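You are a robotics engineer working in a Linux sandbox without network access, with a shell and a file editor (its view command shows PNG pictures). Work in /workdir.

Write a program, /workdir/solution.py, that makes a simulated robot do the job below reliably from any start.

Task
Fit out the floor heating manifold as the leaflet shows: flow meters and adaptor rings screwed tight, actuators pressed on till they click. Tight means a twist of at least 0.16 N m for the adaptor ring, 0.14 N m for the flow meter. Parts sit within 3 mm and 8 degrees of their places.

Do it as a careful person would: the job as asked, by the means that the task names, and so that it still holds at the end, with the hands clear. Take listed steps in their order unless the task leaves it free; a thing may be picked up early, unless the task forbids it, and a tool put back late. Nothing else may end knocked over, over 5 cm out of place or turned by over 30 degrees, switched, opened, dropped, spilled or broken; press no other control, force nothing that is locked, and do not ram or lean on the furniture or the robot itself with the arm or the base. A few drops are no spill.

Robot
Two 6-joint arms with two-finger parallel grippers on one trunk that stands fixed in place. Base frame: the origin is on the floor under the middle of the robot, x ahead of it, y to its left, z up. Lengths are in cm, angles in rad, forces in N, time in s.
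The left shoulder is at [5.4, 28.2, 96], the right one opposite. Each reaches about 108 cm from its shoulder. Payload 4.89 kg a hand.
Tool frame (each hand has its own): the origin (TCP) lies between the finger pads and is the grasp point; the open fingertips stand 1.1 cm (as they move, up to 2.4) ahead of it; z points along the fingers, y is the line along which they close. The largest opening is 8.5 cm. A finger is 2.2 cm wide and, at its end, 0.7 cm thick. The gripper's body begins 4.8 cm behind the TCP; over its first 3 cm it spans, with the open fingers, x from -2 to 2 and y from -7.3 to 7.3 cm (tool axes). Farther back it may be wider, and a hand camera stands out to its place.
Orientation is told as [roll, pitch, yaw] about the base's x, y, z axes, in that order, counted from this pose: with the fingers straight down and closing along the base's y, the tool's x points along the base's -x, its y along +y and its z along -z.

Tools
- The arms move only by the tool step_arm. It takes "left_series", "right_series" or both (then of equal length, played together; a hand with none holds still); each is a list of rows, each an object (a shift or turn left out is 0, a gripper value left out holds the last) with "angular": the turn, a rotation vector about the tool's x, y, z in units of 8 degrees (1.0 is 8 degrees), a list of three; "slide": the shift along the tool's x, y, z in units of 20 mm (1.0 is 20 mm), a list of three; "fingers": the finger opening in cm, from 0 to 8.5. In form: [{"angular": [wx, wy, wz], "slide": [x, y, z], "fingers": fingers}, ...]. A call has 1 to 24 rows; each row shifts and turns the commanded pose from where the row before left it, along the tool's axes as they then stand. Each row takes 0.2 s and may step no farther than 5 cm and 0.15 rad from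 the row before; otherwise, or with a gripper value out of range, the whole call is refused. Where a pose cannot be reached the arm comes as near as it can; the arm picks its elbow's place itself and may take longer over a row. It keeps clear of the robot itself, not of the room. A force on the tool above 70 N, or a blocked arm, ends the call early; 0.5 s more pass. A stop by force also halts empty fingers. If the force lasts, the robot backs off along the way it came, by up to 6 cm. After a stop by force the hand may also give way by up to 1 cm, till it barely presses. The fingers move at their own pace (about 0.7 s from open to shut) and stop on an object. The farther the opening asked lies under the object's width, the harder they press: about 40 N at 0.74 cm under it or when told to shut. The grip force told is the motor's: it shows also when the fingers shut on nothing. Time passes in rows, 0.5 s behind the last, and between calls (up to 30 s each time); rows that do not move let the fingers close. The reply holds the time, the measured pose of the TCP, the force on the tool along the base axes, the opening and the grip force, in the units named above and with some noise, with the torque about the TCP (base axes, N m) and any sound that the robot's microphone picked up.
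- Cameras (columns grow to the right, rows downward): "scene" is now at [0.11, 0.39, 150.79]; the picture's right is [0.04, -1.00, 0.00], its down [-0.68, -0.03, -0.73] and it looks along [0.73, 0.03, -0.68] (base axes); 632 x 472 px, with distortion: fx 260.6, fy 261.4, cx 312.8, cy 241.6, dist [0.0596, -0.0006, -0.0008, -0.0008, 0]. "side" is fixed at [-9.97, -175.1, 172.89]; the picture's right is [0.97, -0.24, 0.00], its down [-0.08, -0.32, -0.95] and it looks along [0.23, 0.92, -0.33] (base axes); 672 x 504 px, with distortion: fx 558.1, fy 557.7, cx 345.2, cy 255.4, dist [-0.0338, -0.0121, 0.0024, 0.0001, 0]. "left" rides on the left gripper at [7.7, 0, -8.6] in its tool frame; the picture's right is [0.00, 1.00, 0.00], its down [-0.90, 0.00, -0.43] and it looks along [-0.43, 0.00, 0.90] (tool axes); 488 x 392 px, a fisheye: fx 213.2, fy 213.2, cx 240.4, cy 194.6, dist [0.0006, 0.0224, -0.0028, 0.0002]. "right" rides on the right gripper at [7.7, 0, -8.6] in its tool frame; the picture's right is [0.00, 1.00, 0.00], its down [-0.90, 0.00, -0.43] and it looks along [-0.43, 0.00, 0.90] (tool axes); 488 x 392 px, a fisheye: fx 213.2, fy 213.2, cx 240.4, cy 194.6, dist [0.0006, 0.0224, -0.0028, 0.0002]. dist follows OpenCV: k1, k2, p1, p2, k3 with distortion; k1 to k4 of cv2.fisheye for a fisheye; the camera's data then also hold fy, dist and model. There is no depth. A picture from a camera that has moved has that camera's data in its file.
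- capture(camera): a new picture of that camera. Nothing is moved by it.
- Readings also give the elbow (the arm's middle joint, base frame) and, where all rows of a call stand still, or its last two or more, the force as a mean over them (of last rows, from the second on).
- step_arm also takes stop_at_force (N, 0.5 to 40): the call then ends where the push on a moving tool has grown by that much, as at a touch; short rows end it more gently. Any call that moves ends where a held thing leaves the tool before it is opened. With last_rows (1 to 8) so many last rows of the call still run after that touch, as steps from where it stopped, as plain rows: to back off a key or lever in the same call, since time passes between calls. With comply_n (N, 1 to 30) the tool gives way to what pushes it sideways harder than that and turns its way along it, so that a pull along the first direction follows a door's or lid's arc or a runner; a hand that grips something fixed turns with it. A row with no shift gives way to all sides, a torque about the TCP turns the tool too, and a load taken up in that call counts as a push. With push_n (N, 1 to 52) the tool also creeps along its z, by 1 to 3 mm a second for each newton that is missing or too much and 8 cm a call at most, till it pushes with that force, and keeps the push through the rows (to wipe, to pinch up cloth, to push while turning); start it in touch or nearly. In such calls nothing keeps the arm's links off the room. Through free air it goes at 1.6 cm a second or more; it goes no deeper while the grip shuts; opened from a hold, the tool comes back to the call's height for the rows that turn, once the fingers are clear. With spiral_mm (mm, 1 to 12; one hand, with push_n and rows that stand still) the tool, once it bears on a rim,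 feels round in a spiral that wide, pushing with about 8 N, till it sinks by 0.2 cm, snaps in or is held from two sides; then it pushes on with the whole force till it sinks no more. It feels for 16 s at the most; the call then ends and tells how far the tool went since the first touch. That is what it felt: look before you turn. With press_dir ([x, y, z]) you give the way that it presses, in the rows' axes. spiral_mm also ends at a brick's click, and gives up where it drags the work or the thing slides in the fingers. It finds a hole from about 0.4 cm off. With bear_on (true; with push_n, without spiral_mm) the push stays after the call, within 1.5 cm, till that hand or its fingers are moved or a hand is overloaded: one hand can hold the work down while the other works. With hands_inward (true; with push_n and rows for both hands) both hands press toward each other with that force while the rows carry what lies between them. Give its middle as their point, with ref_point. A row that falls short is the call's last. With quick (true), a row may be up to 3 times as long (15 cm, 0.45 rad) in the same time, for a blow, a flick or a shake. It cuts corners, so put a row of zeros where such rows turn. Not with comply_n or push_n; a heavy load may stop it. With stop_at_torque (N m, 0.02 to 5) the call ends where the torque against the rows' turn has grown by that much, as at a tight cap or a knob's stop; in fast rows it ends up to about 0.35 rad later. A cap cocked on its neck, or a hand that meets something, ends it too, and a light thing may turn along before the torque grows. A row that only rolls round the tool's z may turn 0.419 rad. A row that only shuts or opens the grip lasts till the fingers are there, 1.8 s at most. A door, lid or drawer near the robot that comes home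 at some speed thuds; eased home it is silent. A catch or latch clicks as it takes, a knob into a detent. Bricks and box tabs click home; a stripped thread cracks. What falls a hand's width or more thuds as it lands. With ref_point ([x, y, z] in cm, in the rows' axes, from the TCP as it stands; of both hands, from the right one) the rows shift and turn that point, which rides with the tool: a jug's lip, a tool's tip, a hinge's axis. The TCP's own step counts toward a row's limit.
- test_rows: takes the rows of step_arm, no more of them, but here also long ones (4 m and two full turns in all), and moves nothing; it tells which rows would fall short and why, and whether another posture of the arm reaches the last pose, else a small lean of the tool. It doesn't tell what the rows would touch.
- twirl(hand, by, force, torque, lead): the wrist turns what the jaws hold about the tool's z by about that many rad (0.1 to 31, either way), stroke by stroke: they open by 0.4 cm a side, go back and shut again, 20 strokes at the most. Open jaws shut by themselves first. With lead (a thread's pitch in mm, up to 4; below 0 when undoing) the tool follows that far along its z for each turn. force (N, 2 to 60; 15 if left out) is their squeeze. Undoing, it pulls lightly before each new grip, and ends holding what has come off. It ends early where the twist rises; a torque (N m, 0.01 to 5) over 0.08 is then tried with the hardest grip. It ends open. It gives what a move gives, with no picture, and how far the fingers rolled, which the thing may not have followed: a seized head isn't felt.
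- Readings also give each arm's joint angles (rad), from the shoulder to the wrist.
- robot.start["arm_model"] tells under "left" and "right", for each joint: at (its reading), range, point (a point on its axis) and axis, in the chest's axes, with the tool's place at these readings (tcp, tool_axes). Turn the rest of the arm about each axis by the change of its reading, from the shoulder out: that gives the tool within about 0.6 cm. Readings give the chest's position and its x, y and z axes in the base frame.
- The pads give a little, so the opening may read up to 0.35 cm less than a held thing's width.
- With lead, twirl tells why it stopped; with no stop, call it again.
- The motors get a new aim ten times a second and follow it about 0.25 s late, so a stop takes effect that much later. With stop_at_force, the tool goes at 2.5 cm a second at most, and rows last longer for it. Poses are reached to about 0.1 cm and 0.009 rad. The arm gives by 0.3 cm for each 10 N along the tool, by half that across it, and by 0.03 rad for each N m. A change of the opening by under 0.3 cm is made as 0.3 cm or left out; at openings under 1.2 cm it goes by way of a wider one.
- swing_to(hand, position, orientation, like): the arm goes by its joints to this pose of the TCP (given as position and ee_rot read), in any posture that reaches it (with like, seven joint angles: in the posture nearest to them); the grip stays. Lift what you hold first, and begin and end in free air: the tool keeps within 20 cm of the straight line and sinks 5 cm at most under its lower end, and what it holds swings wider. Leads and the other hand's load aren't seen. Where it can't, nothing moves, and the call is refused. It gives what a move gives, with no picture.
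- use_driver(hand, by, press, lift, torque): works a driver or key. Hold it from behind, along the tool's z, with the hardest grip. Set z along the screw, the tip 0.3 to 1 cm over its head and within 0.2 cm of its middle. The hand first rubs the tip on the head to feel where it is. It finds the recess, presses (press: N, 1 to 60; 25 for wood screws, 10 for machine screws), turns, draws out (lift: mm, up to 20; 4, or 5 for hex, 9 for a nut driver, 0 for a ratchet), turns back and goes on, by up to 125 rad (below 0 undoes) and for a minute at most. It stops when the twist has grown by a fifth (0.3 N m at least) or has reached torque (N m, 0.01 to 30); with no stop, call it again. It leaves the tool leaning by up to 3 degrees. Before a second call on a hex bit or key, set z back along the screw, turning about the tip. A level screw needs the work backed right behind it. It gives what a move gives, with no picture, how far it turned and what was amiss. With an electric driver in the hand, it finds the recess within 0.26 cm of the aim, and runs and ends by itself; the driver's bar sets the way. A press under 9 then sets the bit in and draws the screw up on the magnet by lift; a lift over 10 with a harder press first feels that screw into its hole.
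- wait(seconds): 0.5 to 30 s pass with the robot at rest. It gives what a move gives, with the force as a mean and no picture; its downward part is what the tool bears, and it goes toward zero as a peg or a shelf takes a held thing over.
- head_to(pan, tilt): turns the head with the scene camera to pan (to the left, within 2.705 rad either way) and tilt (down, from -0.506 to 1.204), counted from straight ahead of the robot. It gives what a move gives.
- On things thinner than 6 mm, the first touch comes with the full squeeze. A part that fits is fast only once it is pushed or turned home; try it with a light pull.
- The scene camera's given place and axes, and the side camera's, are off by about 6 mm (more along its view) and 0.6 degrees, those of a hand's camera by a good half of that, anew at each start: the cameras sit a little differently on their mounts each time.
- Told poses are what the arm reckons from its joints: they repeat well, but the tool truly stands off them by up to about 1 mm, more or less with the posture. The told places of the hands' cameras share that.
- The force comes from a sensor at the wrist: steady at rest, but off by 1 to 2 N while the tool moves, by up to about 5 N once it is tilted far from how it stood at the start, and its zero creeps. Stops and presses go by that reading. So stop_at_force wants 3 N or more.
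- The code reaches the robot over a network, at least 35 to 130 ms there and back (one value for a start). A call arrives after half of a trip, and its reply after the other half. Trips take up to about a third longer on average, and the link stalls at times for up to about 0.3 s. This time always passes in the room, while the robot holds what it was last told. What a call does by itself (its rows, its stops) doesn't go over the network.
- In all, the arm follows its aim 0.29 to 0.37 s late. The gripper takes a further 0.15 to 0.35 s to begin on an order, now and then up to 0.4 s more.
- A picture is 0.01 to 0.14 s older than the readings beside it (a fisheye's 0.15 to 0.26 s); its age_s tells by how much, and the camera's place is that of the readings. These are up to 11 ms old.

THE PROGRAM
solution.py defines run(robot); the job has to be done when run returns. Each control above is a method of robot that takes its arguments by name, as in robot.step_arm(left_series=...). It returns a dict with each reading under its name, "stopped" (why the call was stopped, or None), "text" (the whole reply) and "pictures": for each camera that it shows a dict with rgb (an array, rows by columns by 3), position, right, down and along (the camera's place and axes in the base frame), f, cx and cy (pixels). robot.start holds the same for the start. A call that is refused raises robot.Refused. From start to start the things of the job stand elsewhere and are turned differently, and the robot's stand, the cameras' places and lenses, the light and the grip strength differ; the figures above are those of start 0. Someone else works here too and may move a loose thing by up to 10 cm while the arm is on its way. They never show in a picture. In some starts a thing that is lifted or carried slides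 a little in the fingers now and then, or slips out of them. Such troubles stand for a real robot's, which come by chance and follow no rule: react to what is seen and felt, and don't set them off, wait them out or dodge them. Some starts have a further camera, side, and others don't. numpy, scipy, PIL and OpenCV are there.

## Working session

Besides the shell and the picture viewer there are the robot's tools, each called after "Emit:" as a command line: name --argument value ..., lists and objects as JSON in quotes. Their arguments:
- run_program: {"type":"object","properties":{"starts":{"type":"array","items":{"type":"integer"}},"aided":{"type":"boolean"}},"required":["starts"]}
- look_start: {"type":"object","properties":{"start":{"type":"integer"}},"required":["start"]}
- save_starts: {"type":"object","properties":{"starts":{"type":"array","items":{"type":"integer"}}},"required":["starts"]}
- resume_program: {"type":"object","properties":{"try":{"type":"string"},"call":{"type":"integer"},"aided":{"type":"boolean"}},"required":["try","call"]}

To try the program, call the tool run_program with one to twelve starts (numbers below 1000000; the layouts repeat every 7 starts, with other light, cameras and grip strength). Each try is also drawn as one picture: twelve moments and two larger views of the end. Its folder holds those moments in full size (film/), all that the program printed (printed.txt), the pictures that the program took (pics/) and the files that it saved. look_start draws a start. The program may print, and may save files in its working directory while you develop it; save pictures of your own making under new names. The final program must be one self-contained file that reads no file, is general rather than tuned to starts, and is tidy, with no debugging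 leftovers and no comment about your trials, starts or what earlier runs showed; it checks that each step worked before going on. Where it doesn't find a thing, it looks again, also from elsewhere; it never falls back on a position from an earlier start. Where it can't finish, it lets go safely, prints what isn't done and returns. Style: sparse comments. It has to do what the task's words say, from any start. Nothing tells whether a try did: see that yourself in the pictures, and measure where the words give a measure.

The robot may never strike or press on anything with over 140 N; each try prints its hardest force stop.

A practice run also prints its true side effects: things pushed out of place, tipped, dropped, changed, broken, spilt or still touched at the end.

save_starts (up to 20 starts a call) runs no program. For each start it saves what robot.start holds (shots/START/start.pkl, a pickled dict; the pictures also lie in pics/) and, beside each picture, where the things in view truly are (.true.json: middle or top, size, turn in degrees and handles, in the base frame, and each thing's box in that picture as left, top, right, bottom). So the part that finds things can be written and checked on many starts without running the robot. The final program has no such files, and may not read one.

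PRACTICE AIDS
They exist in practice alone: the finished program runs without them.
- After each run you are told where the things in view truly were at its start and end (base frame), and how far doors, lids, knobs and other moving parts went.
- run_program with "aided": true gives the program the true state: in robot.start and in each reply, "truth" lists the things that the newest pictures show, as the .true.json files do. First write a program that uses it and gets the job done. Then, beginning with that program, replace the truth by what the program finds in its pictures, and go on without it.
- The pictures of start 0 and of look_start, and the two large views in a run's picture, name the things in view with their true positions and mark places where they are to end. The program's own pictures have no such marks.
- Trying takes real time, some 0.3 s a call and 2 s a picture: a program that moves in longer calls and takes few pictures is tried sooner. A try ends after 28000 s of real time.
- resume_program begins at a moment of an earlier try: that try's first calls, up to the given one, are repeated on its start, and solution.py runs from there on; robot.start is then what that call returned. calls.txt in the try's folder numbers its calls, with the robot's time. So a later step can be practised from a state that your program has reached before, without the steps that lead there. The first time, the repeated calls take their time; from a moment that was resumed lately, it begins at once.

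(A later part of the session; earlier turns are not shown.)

```bash
cd /workdir; cat runs/013_start1/notes.txt | cut -c1-230 | head -260
```

```text
  17.2 #16 p9 manifold 0.52 [79.2  8.4 74. ]
  41.4 #28 p15 calibrated left [79.48  8.42 73.91] 0.77 [ 7.04 -0.01 -7.35]
  68.6 #41 p21 calibrated right [79.6   8.52 74.07] 0.74 [ 7.59 -0.03 -8.29]
  68.6 #41 p21 found red thermometer [ 79.5  -22.2   74.51] 0.99
  68.6 #41 p21 found blue thermometer [ 81.   -15.3   74.51] 0.92
  68.6 #41 p21 found valve insert [67.8  23.3  73.91] 1.29
  68.6 #41 p21 found actuator [83.7  24.8  73.91] 1.19
  68.6 #41 p21 found adaptor ring [73.3  34.2  73.91] 1.11
  68.6 #41 p21 found flow meter [ 84.5  -25.3   75.51] 1.1
  68.6 #41 p21 found adaptor ring [79.4  44.4  73.91] 1.03
  68.6 #41 p21 found valve insert [73.5  49.4  73.91] 1.01
  68.6 #41 p21 found locking collar [71.3  -4.2  73.91] 1.0
  68.6 #41 p21 found flow meter [ 85.7  -20.    75.51] 1.0
  68.6 #41 p21 found valve insert [66.3  36.2  73.91] 0.99
  68.6 #41 p21 found locking collar [ 68.7  -13.    73.91] 0.99
  68.6 #41 p21 found locking collar [ 72.5  -28.5   73.91] 0.95
  68.6 #41 p21 found adaptor ring [85.1  51.1  73.91] 0.94
  68.6 #41 p21 found flow meter [ 86.99 -14.54  75.51] 0.9
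  68.6 #41 p21 found actuator [92.4  46.5  73.91] 0.87
  68.6 #41 p21 found actuator [96.6  37.   73.91] 0.8
  68.6 #41 p21 plan flow meter right 0.32 tilt 0.3 1.0
  86.4 #43 p22 locate flow meter 1.08 [0. 0. 0.]
  91.9 #45 p22 at grip [ 0.04 -0.01 -0.01] [0.4 0.8 0.9]
  98.7 #49 p23 hold 0.0 0.58
  98.7 #49 p23 socket [0.02 0.03] 0.75
 101.4 #50 p23     [reply] stopped in row 9 (right hand): the force on the tool changed by as much as was asked; the commanded pose now l 
 101.4 #50 p23 put [ 0.05  0.01 -0.02] [0.9 1.4 0.8] TRUE [ -3.64 -16.93  -8.99] tilt 0 yaw -103.0
 104.9 #52 p23 strokes left 0.42 -1.6 0.72
 114.0 #55 p24 socket [0.04 0.01] 0.74
 125.8 #59 p24 stroke 2.32 [ 0.1   0.03 -0.01] [-2.   1.8  0.5] [-6.6 -2.1  5.1] -0.01 2.45 TRUE [ -3.57 -16.9   -8.51] tilt 0 yaw -103.0
 137.6 #63 p24 stroke 4.65 [0.13 0.03 0.14] [-1.6  2.1  0. ] [-8.6 -1.3  2.8] 0.04 2.45 TRUE [ -3.57 -16.9   -8.51] tilt 0 yaw -103.0
 149.7 #67 p24 stroke 6.97 [ 0.21 -0.    0.26] [-3.2  3.   0.2] [-9.7 -4.2  2.5] 0.06 2.45 TRUE [ -3.57 -16.9   -8.51] tilt 0 yaw -103.0
 161.3 #71 p24 stroke 9.3 [ 0.25 -0.01  0.38] [-3.4  4.   1.7] [-15.4  -3.4   5.4] 0.09 2.45 TRUE [ -3.57 -16.9   -8.51] tilt 0 yaw -103.0
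 173.8 #75 p24 stroke 11.64 [ 0.28 -0.08  0.52] [-7.   5.8  2.3] [-15.   -0.7   3. ] 0.06 2.45 TRUE [ -3.57 -16.9   -8.51] tilt 0 yaw -103.0
 186.2 #79 p24 stroke 13.97 [ 0.35 -0.03  0.61] [-7.5  6.5  0.1] [-15.8  -3.2   3.2] 0.08 2.45 TRUE [ -3.57 -16.9   -8.51] tilt 0 yaw -103.0
 198.7 #83 p24 stroke 16.31 [ 0.44 -0.01  0.71] [-8.9  8.6  1.6] [-19.7  -3.6   3.4] 0.1 2.48 TRUE [ -3.57 -16.9   -8.51] tilt 0 yaw -103.0
 215.5 #88 p24 stroke 18.64 [ 0.44 -0.09  0.85] [-10.2   8.9   0.7] [-12.3  -2.1   5.1] 0.04 2.45 TRUE [ -3.57 -16.9   -8.51] tilt 0 yaw -103.0
 225.2 #92 p24     [reply] stopped in row 4 (left hand): the torque grew by the amount asked; the commanded pose is now the measured one 
 225.2 #92 p24 stroke 18.88 [ 0.45 -0.13  0.95] [-11.4   8.3   1.3] [0.8 0.2 0.1] -0.12 2.45 TRUE [ -3.57 -16.9   -8.51] tilt 0 yaw -103.0
 236.1 #99 p24 twists [0.   0.21 0.26 0.29 0.19 0.24 0.29 0.36]
 240.1 #102 p25 verify 0.15 1.3 TRUE [ -3.57 -16.9   -8.51] tilt 0 yaw -103.0
 240.1 #102 p25 plan flow meter left 0.43 tilt 0.42 1.0
 245.8 #105 p26 locate flow meter 1.2 [-0.1  0.   0. ]
 251.2 #107 p26 at grip [-0.02  0.05 -0.02] [-0.1 -0.2 -0.2]
 258.1 #111 p27 hold 0.1 0.55
 258.1 #111 p27 socket [0.05 0.01] 0.77
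 261.2 #112 p27     [reply] stopped in row 11 (left hand): the force on the tool changed by as much as was asked; the commanded pose now l 
 261.2 #112 p27 put [-0.04 -0.    0.04] [-0.7  0.2  1.4] TRUE [0.   0.1  0.15] tilt 0 yaw -82.0
 264.5 #114 p27 strokes left 0.14 -1.39 0.78
 267.6 #116 p28 socket [0.05 0.02] 0.76
 279.4 #120 p28 stroke 2.17 [-0.08 -0.03 -0.02] [ 0.5 -0.9  0.5] [0.1 0.2 5.6] 0.02 2.48 TRUE [0.02 0.1  0.49] tilt 0 yaw 153.0
 291.1 #124 p28 stroke 4.34 [-0.16 -0.05 -0.03] [ 2.1 -1.2  0.1] [ 4.  -0.8  5.6] 0.05 2.48 TRUE [0.02 0.1  0.49] tilt 0 yaw 29.0
 302.3 #128 p28 stroke 6.52 [-0.17  0.01 -0.05] [ 2.6 -1.9  0.2] [ 7.2 -0.7  2.3] 0.04 2.48 TRUE [0.02 0.1  0.39] tilt 0 yaw -96.0
 314.1 #132 p28 stroke 8.69 [-0.27  0.04 -0.09] [ 5.5 -3.8  0.2] [ 7.9 -0.6  3.1] 0.03 2.48 TRUE [0.02 0.1  0.39] tilt 0 yaw 140.0
 326.2 #136 p28 stroke 10.87 [-0.28  0.02 -0.03] [ 4.4 -3.8 -0.7] [ 8.8 -1.3  3.2] 0.0 2.48 TRUE [0.02 0.1  0.29] tilt 0 yaw 15.0
 337.7 #140 p28 stroke 13.04 [-0.29  0.03 -0.05] [ 6.6 -4.6  0.1] [ 8.3 -0.9  4.2] 0.05 2.48 TRUE [0.02 0.1  0.29] tilt 0 yaw -110.0
 349.9 #144 p28 stroke 15.22 [-0.37  0.05 -0.01] [ 6.6 -5.   0.5] [12.8 -0.8  3.7] 0.03 2.45 TRUE [0.02 0.1  0.19] tilt 0 yaw 124.0
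 366.3 #149 p28 stroke 17.39 [-0.42  0.06 -0.03] [ 7.9 -6.1 -0.7] [10.7  2.8  5.2] 0.01 2.48 TRUE [0.02 0.1  0.19] tilt 0 yaw -1.0
 378.1 #153 p28     [reply] stopped in row 17 (left hand): the torque grew by the amount asked; the commanded pose is now the measured one 
 378.1 #153 p28 stroke 18.51 [-0.48  0.01 -0.06] [ 7.9 -5.3 -0.2] [-0.1  1.3 -0.1] -0.14 2.45 TRUE [0.02 0.1  0.09] tilt 0 yaw -64.0
 389.1 #160 p28 twists [0.   0.13 0.16 0.19 0.22 0.22 0.15 0.4 ]
 393.0 #163 p29 verify 0.15 1.29 TRUE [0.02 0.1  0.09] tilt 0 yaw -82.0
 393.0 #163 p29 plan flow meter left 0.54 tilt 0.54 1.0
 397.6 #166 p30 locate flow meter 1.21 [0.  0.1 0. ]
 403.1 #168 p30 at grip [ 0.05 -0.02  0.04] [-1.3  0.8 -1. ]
 410.3 #172 p31 hold 0.0 0.58
 410.3 #172 p31 socket [0.03 0.01] 0.74
 413.3 #173 p31     [reply] stopped in row 10 (left hand): the force on the tool changed by as much as was asked; the commanded pose now l 
 413.3 #173 p31 put [ 0.05 -0.04  0.04] [-0.6  0.6  0.4] TRUE [-0.08  0.13  0.05] tilt 0 yaw -82.0
 416.8 #175 p31 strokes left 0.0 -2.77 0.13
 420.8 #177 p32 socket [-0.   -0.01] 0.71
 433.8 #181 p32 stroke 2.9 [ 0.01 -0.09 -0.02] [-0.4  2.9  0.5] [-5.2  5.1  5.6] 0.02 2.45 TRUE [0.   0.1  0.49] tilt 0 yaw 111.0
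 447.5 #185 p32 stroke 5.81 [ 0.03 -0.09  0.02] [-1.1  2.7 -0.1] [-6.5  3.4  4.9] 0.03 2.48 TRUE [0.   0.1  0.39] tilt 0 yaw -55.0
 460.9 #189 p32 stroke 8.71 [ 0.05 -0.09  0.07] [0.2 2.8 0.3] [-6.3  4.6  7.1] 0.03 2.48 TRUE [0.   0.1  0.39] tilt 0 yaw 138.0
 474.6 #193 p32 stroke 11.62 [ 0.04 -0.08 -0.01] [-0.3  2.8 -0.2] [-6.   5.1  4.4] 0.03 2.48 TRUE [0.   0.1  0.29] tilt 0 yaw -28.0
 488.0 #197 p32 stroke 14.52 [ 0.06 -0.1   0.06] [-0.7  2.3  0.4] [-6.5  3.5  7.7] 0.03 2.48 TRUE [0.   0.1  0.19] tilt 0 yaw 167.0
 506.8 #202 p32 stroke 17.43 [ 0.05 -0.11  0.03] [-0.2  1.5  0. ] [-6.1  2.6  7.6] 0.02 2.45 TRUE [0.   0.1  0.19] tilt 0 yaw 0.0
 519.8 #206 p32     [reply] stopped in row 18 (left hand): the torque grew by the amount asked; the commanded pose is now the measured one 
 519.8 #206 p32 stroke 18.63 [ 0.09 -0.08  0.01] [-1.1  2.5  1. ] [0.5 1.  1.1] -0.15 2.48 TRUE [0.   0.1  0.09] tilt 0 yaw -68.0
 530.8 #213 p32 twists [0.   0.2  0.22 0.21 0.23 0.23 0.27 0.4 ]
 534.7 #216 p33 verify 0.05 1.22 TRUE [0.   0.1  0.09] tilt 0 yaw -82.0
 534.7 #216 p33 plan locking collar left 0.32 tilt 0.24 1.0
 540.9 #219 p34 locate locking collar 1.07 [-0.1  0.1  0. ]
 547.6 #221 p34 at grip [-0.04  0.03  0.  ] [ 0.3  0.1 -0.3]
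 554.2 #225 p35 hold 0.0 0.68
 554.2 #225 p35 socket [0.04 0.02] 0.77
 558.4 #226 p35     [reply] stopped in row 17 (left hand): the force on the tool changed by as much as was asked; the commanded pose now l 
 558.4 #226 p35 put [ 0.05 -0.08  3.19] [ 0.1  0.8 -1.1] TRUE [0.04 0.06 0.  ] tilt 0 yaw -104.0
 570.8 #227 p35     [reply] stopped in row 8 (left hand): it sank and bears again, or is held from two sides; the commanded pose is now th 
 570.8 #227 p35 spiral [-0.11  0.08  0.05] [1.1 0.  0.6] stopped in row 8 (left hand): it sank and bears again, or is held from two sides; the commanded pose is now the measured one
 574.3 #230 p36 verify -0.1 1.12 TRUE [-0.07  0.1   0.09] tilt 0 yaw -105.0
 574.3 #230 p36 plan locking collar left 0.19 tilt 0.12 1.0
 577.7 #232 p37 locate locking collar 1.1 [0.  0.1 0. ]
 584.4 #234 p37 at grip [ 0.04  0.   -0.08] [-0.1  0.2  0.6]
 591.0 #238 p38 hold 0.1 0.7
 591.0 #238 p38 socket [0.02 0.02] 0.76
 598.1 #240 p38     [reply] stopped in row 3 (left hand): the force on the tool changed by as much as was asked; the commanded pose now li 
 598.1 #240 p38 put [-0.05 -0.03  0.07] [0.3 0.1 0.8] TRUE [-0.06  0.14  0.12] tilt 0 yaw -79.0
 601.6 #243 p39 verify -0.15 1.08 TRUE [-0.08  0.1   0.09] tilt 0 yaw -79.0
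 601.6 #243 p39 plan locking collar left 0.42 tilt 0.36 1.0
 607.0 #246 p40 locate locking collar 1.08 [0.  0.1 0. ]
 613.4 #248 p40 at grip [0.06 0.   0.02] [0.  0.7 0.3]
 621.2 #252 p41 hold -0.05 0.75
 621.2 #252 p41 socket [ 0.03 -0.01] 0.78
 628.4 #254 p41 put [0.   0.03 0.04] [ 0.4  1.7 10.7] TRUE [-0.14  0.08  0.  ] tilt 1 yaw -98.0
 632.3 #257 p42 verify -0.05 1.1 TRUE [-0.1   0.1   0.09] tilt 0 yaw -98.0
 632.3 #257 p42 plan red thermometer left 0.4 tilt 0.36 1.0
 637.2 #260 p43 locate red thermometer 1.08 [0.1 0.1 0. ]
 642.9 #262 p43 at grip [ 0.02 -0.03  0.11] [-0.3  1.2 -0.1]
 650.0 #266 p44 hold -0.1 0.8
 650.0 #266 p44 socket [-0. -0.] 0.78
 653.9 #267 p44     [reply] stopped in row 15 (left hand): the force on the tool changed by as much as was asked; the commanded pose now l 
 653.9 #267 p44 put [ 0.01 -0.03 -0.  ] [0.5 0.5 1. ] TRUE [-0.04  0.14  0.04] tilt 0 yaw -92.0
 657.4 #270 p45 verify -0.0 1.19 TRUE [-0.01  0.1   0.04] tilt 0 yaw -92.0
 657.4 #270 p45 plan valve insert left 0.01 tilt 0.0 1.0
 660.5 #272 p46 locate valve insert 1.33 [-0.1  0.1  0. ]
 666.8 #274 p46 at grip [ 0.04 -0.   -0.03] [ 0.3  0.9 -0.2]
 674.0 #278 p47 hold 0.1 0.74
 674.0 #278 p47 socket [0.02 0.03] 0.8
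 677.6 #279 p47     [reply] stopped in row 14 (left hand): the force on the tool changed by as much as was asked; the commanded pose now l 
 677.6 #279 p47 put [-0.01 -0.05  0.08] [-0.4  0.6  1.2] TRUE [-0.    0.11  0.09] tilt 0 yaw -147.0
 681.1 #282 p48 verify -0.2 1.28 TRUE [0.03 0.08 0.07] tilt 0 yaw -147.0
 681.1 #282 p48 plan valve insert left 0.02 tilt 0.0 1.0
 684.4 #284 p49 locate valve insert 1.27 [0.  0.1 0. ]
 690.7 #286 p49 at grip [ 0.09 -0.02  0.  ] [-0.5  0.3 -0.7]
 692.2 #287 p49 TROUBLE the fingers missed the valve insert
 716.4 #307 p59 missing valve insert
 716.4 #307 p59 candidates [0.27 0.38 0.65 0.67 1.12]
 738.2 #313 p62 examined [72.5  39.   75.41] [0.6  0.58 0.56 1.29] [1.53 1.65 1.64 0.  ] valve insert [72.32 39.09 73.91] [0. 0. 1.]
 738.2 #313 p62 plan valve insert left 0.01 tilt 0.0 1.0
 743.5 #315 p63 locate valve insert 1.27 [-0.1  0.   0. ]
 749.7 #317 p63 at grip [-0.01 -0.04  0.06] [-0.3  0.6  0. ]
 756.5 #321 p64 hold 0.0 0.71
 756.5 #321 p64 socket [ 0.02 -0.02] 0.79
 760.1 #322 p64     [reply] stopped in row 14 (left hand): the force on the tool changed by as much as was asked; the commanded pose now l 
 760.1 #322 p64 put [-0.02  0.06  0.06] [-0.5  0.2  1.8] TRUE [0.02 0.03 0.01] tilt 0 yaw -95.0
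 763.6 #325 p65 verify -0.2 1.29 TRUE [0.02 0.08 0.07] tilt 0 yaw -95.0
 763.6 #325 p65 plan valve insert left 0.01 tilt 0.0 1.0
 766.0 #327 p66 locate valve insert 1.33 [ 0.  -0.1  0. ]
 772.3 #329 p66 at grip [ 0.02  0.03 -0.04] [-0.2  0.4 -0.2]
 778.0 #333 p67 hold 0.05 0.71
 778.0 #333 p67 socket [-0.01 -0.  ] 0.77
 781.7 #334 p67     [reply] stopped in row 14 (left hand): the force on the tool changed by as much as was asked; the commanded pose now l 
 781.7 #334 p67 put [0.03 0.03 0.  ] [-0.9 -0.7  0.3] TRUE [-0.01  0.06  0.12] tilt 0 yaw -78.0
 785.2 #337 p68 verify -0.1 1.28 TRUE [0.   0.08 0.07] tilt 0 yaw -78.0
 785.2 #337 p68 plan adaptor ring left 0.01 tilt 0.0 1.0
 788.1 #339 p69 locate adaptor ring 0.91 [0.2 0.  0. ]
 795.0 #341 p69 at grip [0.02 0.02 0.09] [0.4 0.5 0.6]
 801.6 #345 p70 hold -0.05 0.61
 801.6 #345 p70 socket [0.01 0.03] 0.73
 805.8 #346 p70     [reply] stopped in row 17 (left hand): the force on the tool changed by as much as was asked; the commanded pose now l 
 805.8 #346 p70 put [ 0.04 -0.07 -0.01] [-0.3 -0.2 -0.3] TRUE [-0.01  0.12 -0.04] tilt 0 yaw -137.0
 809.4 #348 p70 strokes left 0.0 -1.35 1.55
 811.9 #350 p71 socket [-0.    0.01] 0.78
 825.3 #354 p71 stroke 2.9 [-0.    0.03 -0.03] [-2.9 -0.2  0.3] [-1.8 -2.7  6.7] 0.03 3.88 TRUE [0.03 0.08 0.44] tilt 0 yaw 56.0
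 839.5 #358 p71 stroke 5.8 [ 0.05 -0.01 -0.04] [-2.   0.1  0.5] [-5.1 -0.3  5.6] 0.05 3.81 TRUE [0.03 0.08 0.44] tilt 0 yaw -109.0
 854.1 #362 p71 stroke 8.7 [ 0.07  0.03 -0.  ] [ 0.7 -0.8  0.5] [-3.5 -1.7  8. ] 0.03 3.88 TRUE [0.03 0.08 0.34] tilt 0 yaw 85.0
 867.6 #366 p71 stroke 11.6 [0.07 0.04 0.  ] [-1.2  0.2  0.5] [-4.6 -1.6  7.4] 0.03 3.81 TRUE [0.03 0.08 0.24] tilt 0 yaw -80.0
 881.0 #370 p71 stroke 14.5 [0.03 0.02 0.01] [-1.1  0.   0.3] [-0.6 -2.   6.8] 0.06 3.88 TRUE [0.03 0.08 0.24] tilt 0 yaw 113.0
 900.6 #375 p71 stroke 17.4 [ 0.06  0.03 -0.02] [-2.2  0.1  0.3] [-5.2 -2.4  7.4] 0.05 3.84 TRUE [0.03 0.08 0.14] tilt 0 yaw -53.0
 914.3 #379 p71     [reply] stopped in row 19 (left hand): the torque grew by the amount asked; the commanded pose is now the measured one 
 914.3 #379 p71 stroke 18.64 [0.06 0.04 0.  ] [ 2.9 -0.7  0.4] [ 1.  -0.9  1. ] -0.21 3.88 TRUE [0.03 0.08 0.14] tilt 0 yaw -124.0
 920.6 #383 p71 twists [0.   0.24 0.28 0.3  0.31]
 923.9 #386 p72 verify 0.1 0.99 TRUE [0.03 0.08 0.14] tilt 0 yaw -134.0
 923.9 #386 p72 plan adaptor ring left 0.02 tilt 0.0 1.0
 927.8 #388 p73 locate adaptor ring 0.9 [0. 0. 0.]
 934.6 #390 p73 at grip [ 0.03 -0.02  0.07] [ 0.2  0.1 -0.7]
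 941.6 #394 p74 hold -0.1 0.63
 941.6 #394 p74 socket [0.01 0.01] 0.77
 946.0 #395 p74     [reply] stopped in row 17 (left hand): the force on the tool changed by as much as was asked; the commanded pose now l 
 946.0 #395 p74 put [ 0.03 -0.05 -0.06] [0.2 0.3 0.3] TRUE [-0.02  0.12 -0.04] tilt 0 yaw -133.0
 949.6 #397 p74 strokes left 0.0 -1.28 1.62
 951.9 #399 p75 socket [-0.01  0.04] 0.79
 966.7 #403 p75 stroke 2.9 [-0.01  0.05 -0.06] [0.2 0.3 0.2] [ 0.7 -3.   4.4] 0.04 3.88 TRUE [0.02 0.08 0.54] tilt 0 yaw 61.0
 981.0 #407 p75 stroke 5.8 [-0.02  0.02 -0.07] [0.5 0.4 0.3] [-0.7 -4.1  4.8] 0.02 3.76 TRUE [0.02 0.08 0.44] tilt 0 yaw -104.0
 995.2 #411 p75 stroke 8.7 [-0.03  0.04 -0.04] [ 0.1 -0.2  0. ] [ 0.6 -4.2  5.1] 0.05 3.88 TRUE [0.02 0.08 0.34] tilt 0 yaw 90.0
1010.5 #415 p75 stroke 11.6 [-0.01  0.02 -0.07] [0.  0.1 0.4] [-0.4 -4.7  5.9] 0.05 3.81 TRUE [0.02 0.08 0.24] tilt 0 yaw -76.0
1024.9 #419 p75 stroke 14.5 [ 0.    0.03 -0.08] [-0.1 -0.2  0.1] [-1.8 -4.1  5.3] 0.03 3.88 TRUE [0.02 0.08 0.24] tilt 0 yaw 118.0
1044.4 #424 p75 stroke 17.41 [-0.02  0.04 -0.05] [ 1.1 -0.1  0.5] [-1.1 -3.9  7.5] 0.01 3.84 TRUE [0.02 0.08 0.14] tilt 0 yaw -48.0
1058.0 #428 p75     [reply] stopped in row 18 (left hand): the torque grew by the amount asked; the commanded pose is now the measured one 
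1058.0 #428 p75 stroke 18.6 [ 0.01 -0.   -0.06] [0.  0.1 0. ] [0.4 0.3 1.1] -0.18 3.88 TRUE [0.02 0.08 0.14] tilt 0 yaw -116.0
1068.9 #435 p75 twists [0.   0.18 0.22 0.25 0.29 0.29 0.29 0.88]
1072.4 #438 p76 verify 0.05 0.96 TRUE [0.02 0.08 0.14] tilt 0 yaw -133.0
1072.4 #438 p76 plan adaptor ring left 0.01 tilt 0.0 1.0
1075.2 #440 p77 locate adaptor ring 0.92 [0.3 0.1 0. ]
1082.0 #442 p77 at grip [-0.03 -0.04  0.06] [ 0.2  0.5 -0.8]
1088.4 #446 p78 hold 0.0 0.62
1088.4 #446 p78 socket [ 0.01 -0.  ] 0.72
1092.6 #447 p78     [reply] stopped in row 17 (left hand): the force on the tool changed by as much as was asked; the commanded pose now l 
1092.6 #447 p78 put [-0.    0.    0.02] [ 0.2 -0.5  0.1] TRUE [-0.01  0.08 -0.02] tilt 0 yaw -118.0
1096.1 #449 p78 strokes left 0.0 -1.2 1.7
1098.4 #451 p79 socket [0.03 0.  ] 0.77
1112.0 #455 p79 stroke 2.9 [-0.   -0.09 -0.05] [-1.6  0.2  0.2] [-7.7  2.6  7.3] 0.05 3.84 TRUE [0.   0.08 0.44] tilt 0 yaw 77.0
1126.1 #459 p79 stroke 5.8 [ 0.02 -0.09 -0.05] [-3.4  0.   0. ] [-6.1  2.2  7.1] 0.02 3.88 TRUE [0.   0.08 0.44] tilt 0 yaw -90.0
1139.9 #463 p79 stroke 8.7 [ 0.06 -0.06 -0.08] [-3.3  0.6  0.6] [-5.6  3.8  7.8] 0.03 3.84 TRUE [0.   0.08 0.34] tilt 0 yaw 105.0
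1153.4 #467 p79 stroke 11.6 [ 0.06 -0.09 -0.03] [-2.6 -0.5  0. ] [-9.2  5.4  9.1] 0.04 3.84 TRUE [0.   0.08 0.24] tilt 0 yaw -62.0
1167.9 #471 p79 stroke 14.5 [ 0.02 -0.07 -0.05] [-4.  -0.5  0.1] [-5.5  2.8  5.6] 0.03 3.88 TRUE [0.   0.08 0.24] tilt 0 yaw 133.0
1187.1 #476 p79 stroke 17.4 [ 0.08 -0.09 -0.02] [-2.8 -0.2  0.6] [-6.5  2.5  9.2] 0.03 3.84 TRUE [0.   0.08 0.14] tilt 0 yaw -34.0
1201.6 #480 p79     [reply] stopped in row 18 (left hand): the torque grew by the amount asked; the commanded pose is now the measured one 
1201.6 #480 p79 stroke 18.55 [ 0.03 -0.08 -0.02] [-0.4  0.2  0.5] [ 0.4 -0.9  0.3] -0.15 3.88 TRUE [0.   0.08 0.14] tilt 0 yaw -100.0
1214.1 #488 p79 twists [0.   0.15 0.14 0.22 0.23 0.27 0.28 0.27 0.47]
1217.6 #491 p80 verify -0.0 0.93 TRUE [0.   0.08 0.14] tilt 0 yaw -118.0
1217.6 #491 p80 plan actuator left 0.01 tilt 0.0 1.0
1221.1 #493 p81 locate actuator 0.84 [-0.1  0.   0. ]
1226.9 #495 p81 at grip [-0.03 -0.04  0.03] [-0.1 -0.4 -1.5]
1234.8 #499 p82 hold 0.15 0.56
1234.8 #499 p82 socket [0.05 0.02] 0.75
1238.3 #500 p82     [reply] stopped in row 13 (left hand): the force on the tool changed by as much as was asked; the commanded pose now l heard: snap
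1238.3 #500 p82 put [-0.17 -0.    0.12] [-2.9  1.2 -2.6] TRUE [0.17 0.05 0.2 ] tilt 0 yaw -116.0
1241.8 #503 p83 verify -0.15 1.34 TRUE [0.03 0.08 0.2 ] tilt 0 yaw -116.0
1241.8 #503 p83 plan actuator left 0.18 tilt 0.12 1.0
1246.5 #505 p84 locate actuator 0.77 [-0.1  0.2  0. ]
1252.3 #507 p84 at grip [ 0.03 -0.01  0.03] [-0.4  0.1 -0.6]
1259.7 #511 p85 hold -0.1 0.54
1259.7 #511 p85 socket [ 0.04 -0.  ] 0.74
1263.3 #512 p85     [reply] stopped in row 13 (left hand): the force on the tool changed by as much as was asked; the commanded pose now l 
1263.3 #512 p85 put [-0.01 -0.03  0.01] [ 0.3 -0.4  0.3] TRUE [-0.02  0.12  0.16] tilt 0 yaw -108.0
1268.8 #516 p86 socket [0.   0.04] 0.72
1272.0 #517 p86     [reply] stopped in row 12 (left hand): the force on the tool changed by as much as was asked; the commanded pose now l 
1272.0 #517 p86 touch [0.03 0.01 0.3 ] [0.4 0.5 0.4]
1275.3 #518 p86     [reply] None heard: snap
1275.3 #518 p86 press [ 0.04 -0.03  0.12] [-5.5  3.2 34.1] True TRUE [ 0.02 -0.02  0.2 ] tilt 1 yaw -107.0
1277.5 #520 p87 verify -0.15 1.31 TRUE [0.02 0.08 0.2 ] tilt 0 yaw -107.0
1277.5 #520 p87 plan actuator left 0.45 tilt 0.06 2.0
1282.0 #522 p88 locate actuator 1.03 [-0.3  0.1  0. ]
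1288.5 #524 p88 at grip [0.   0.   0.07] [-0.2  0.4 -1. ]
1295.3 #528 p89 hold 0.1 0.64
1295.3 #528 p89 socket [ 0.01 -0.04] 0.58
1298.8 #529 p89     [reply] stopped in row 13 (left hand): the force on the tool changed by as much as was asked; the commanded pose now l heard: snap
1298.8 #529 p89 put [-0.09  0.09  0.1 ] [-2.6  2.8 -1.7] TRUE [0.09 0.02 0.07] tilt 0 yaw -107.0
1302.7 #532 p90 verify -0.2 1.25 TRUE [0.   0.08 0.2 ] tilt 0 yaw -107.0
1302.7 #532 p90 plan blue thermometer left 0.32 tilt 0.24 1.0
1306.1 #534 p91 locate blue thermometer 1.16 [0.1 0.  0. ]
1311.7 #536 p91 at grip [-0.01  0.08  0.04] [-0.2  1.  -0.8]
1319.3 #540 p92 hold 0.05 0.72
1319.3 #540 p92 socket [ 0.   -0.07] 0.63
1323.2 #541 p92     [reply] stopped in row 15 (left hand): the force on the tool changed by as much as was asked; the commanded pose now l 
1323.2 #541 p92 put [0.01 0.03 0.05] [-0.4  0.5 -1. ] TRUE [0.07 0.02 0.09] tilt 0 yaw -112.0
1326.8 #544 p93 verify 0.1 1.21 TRUE [-0.01 -0.02 -0.01] tilt 0 yaw -112.0
1330.0 #545 p93 end 55.84
```

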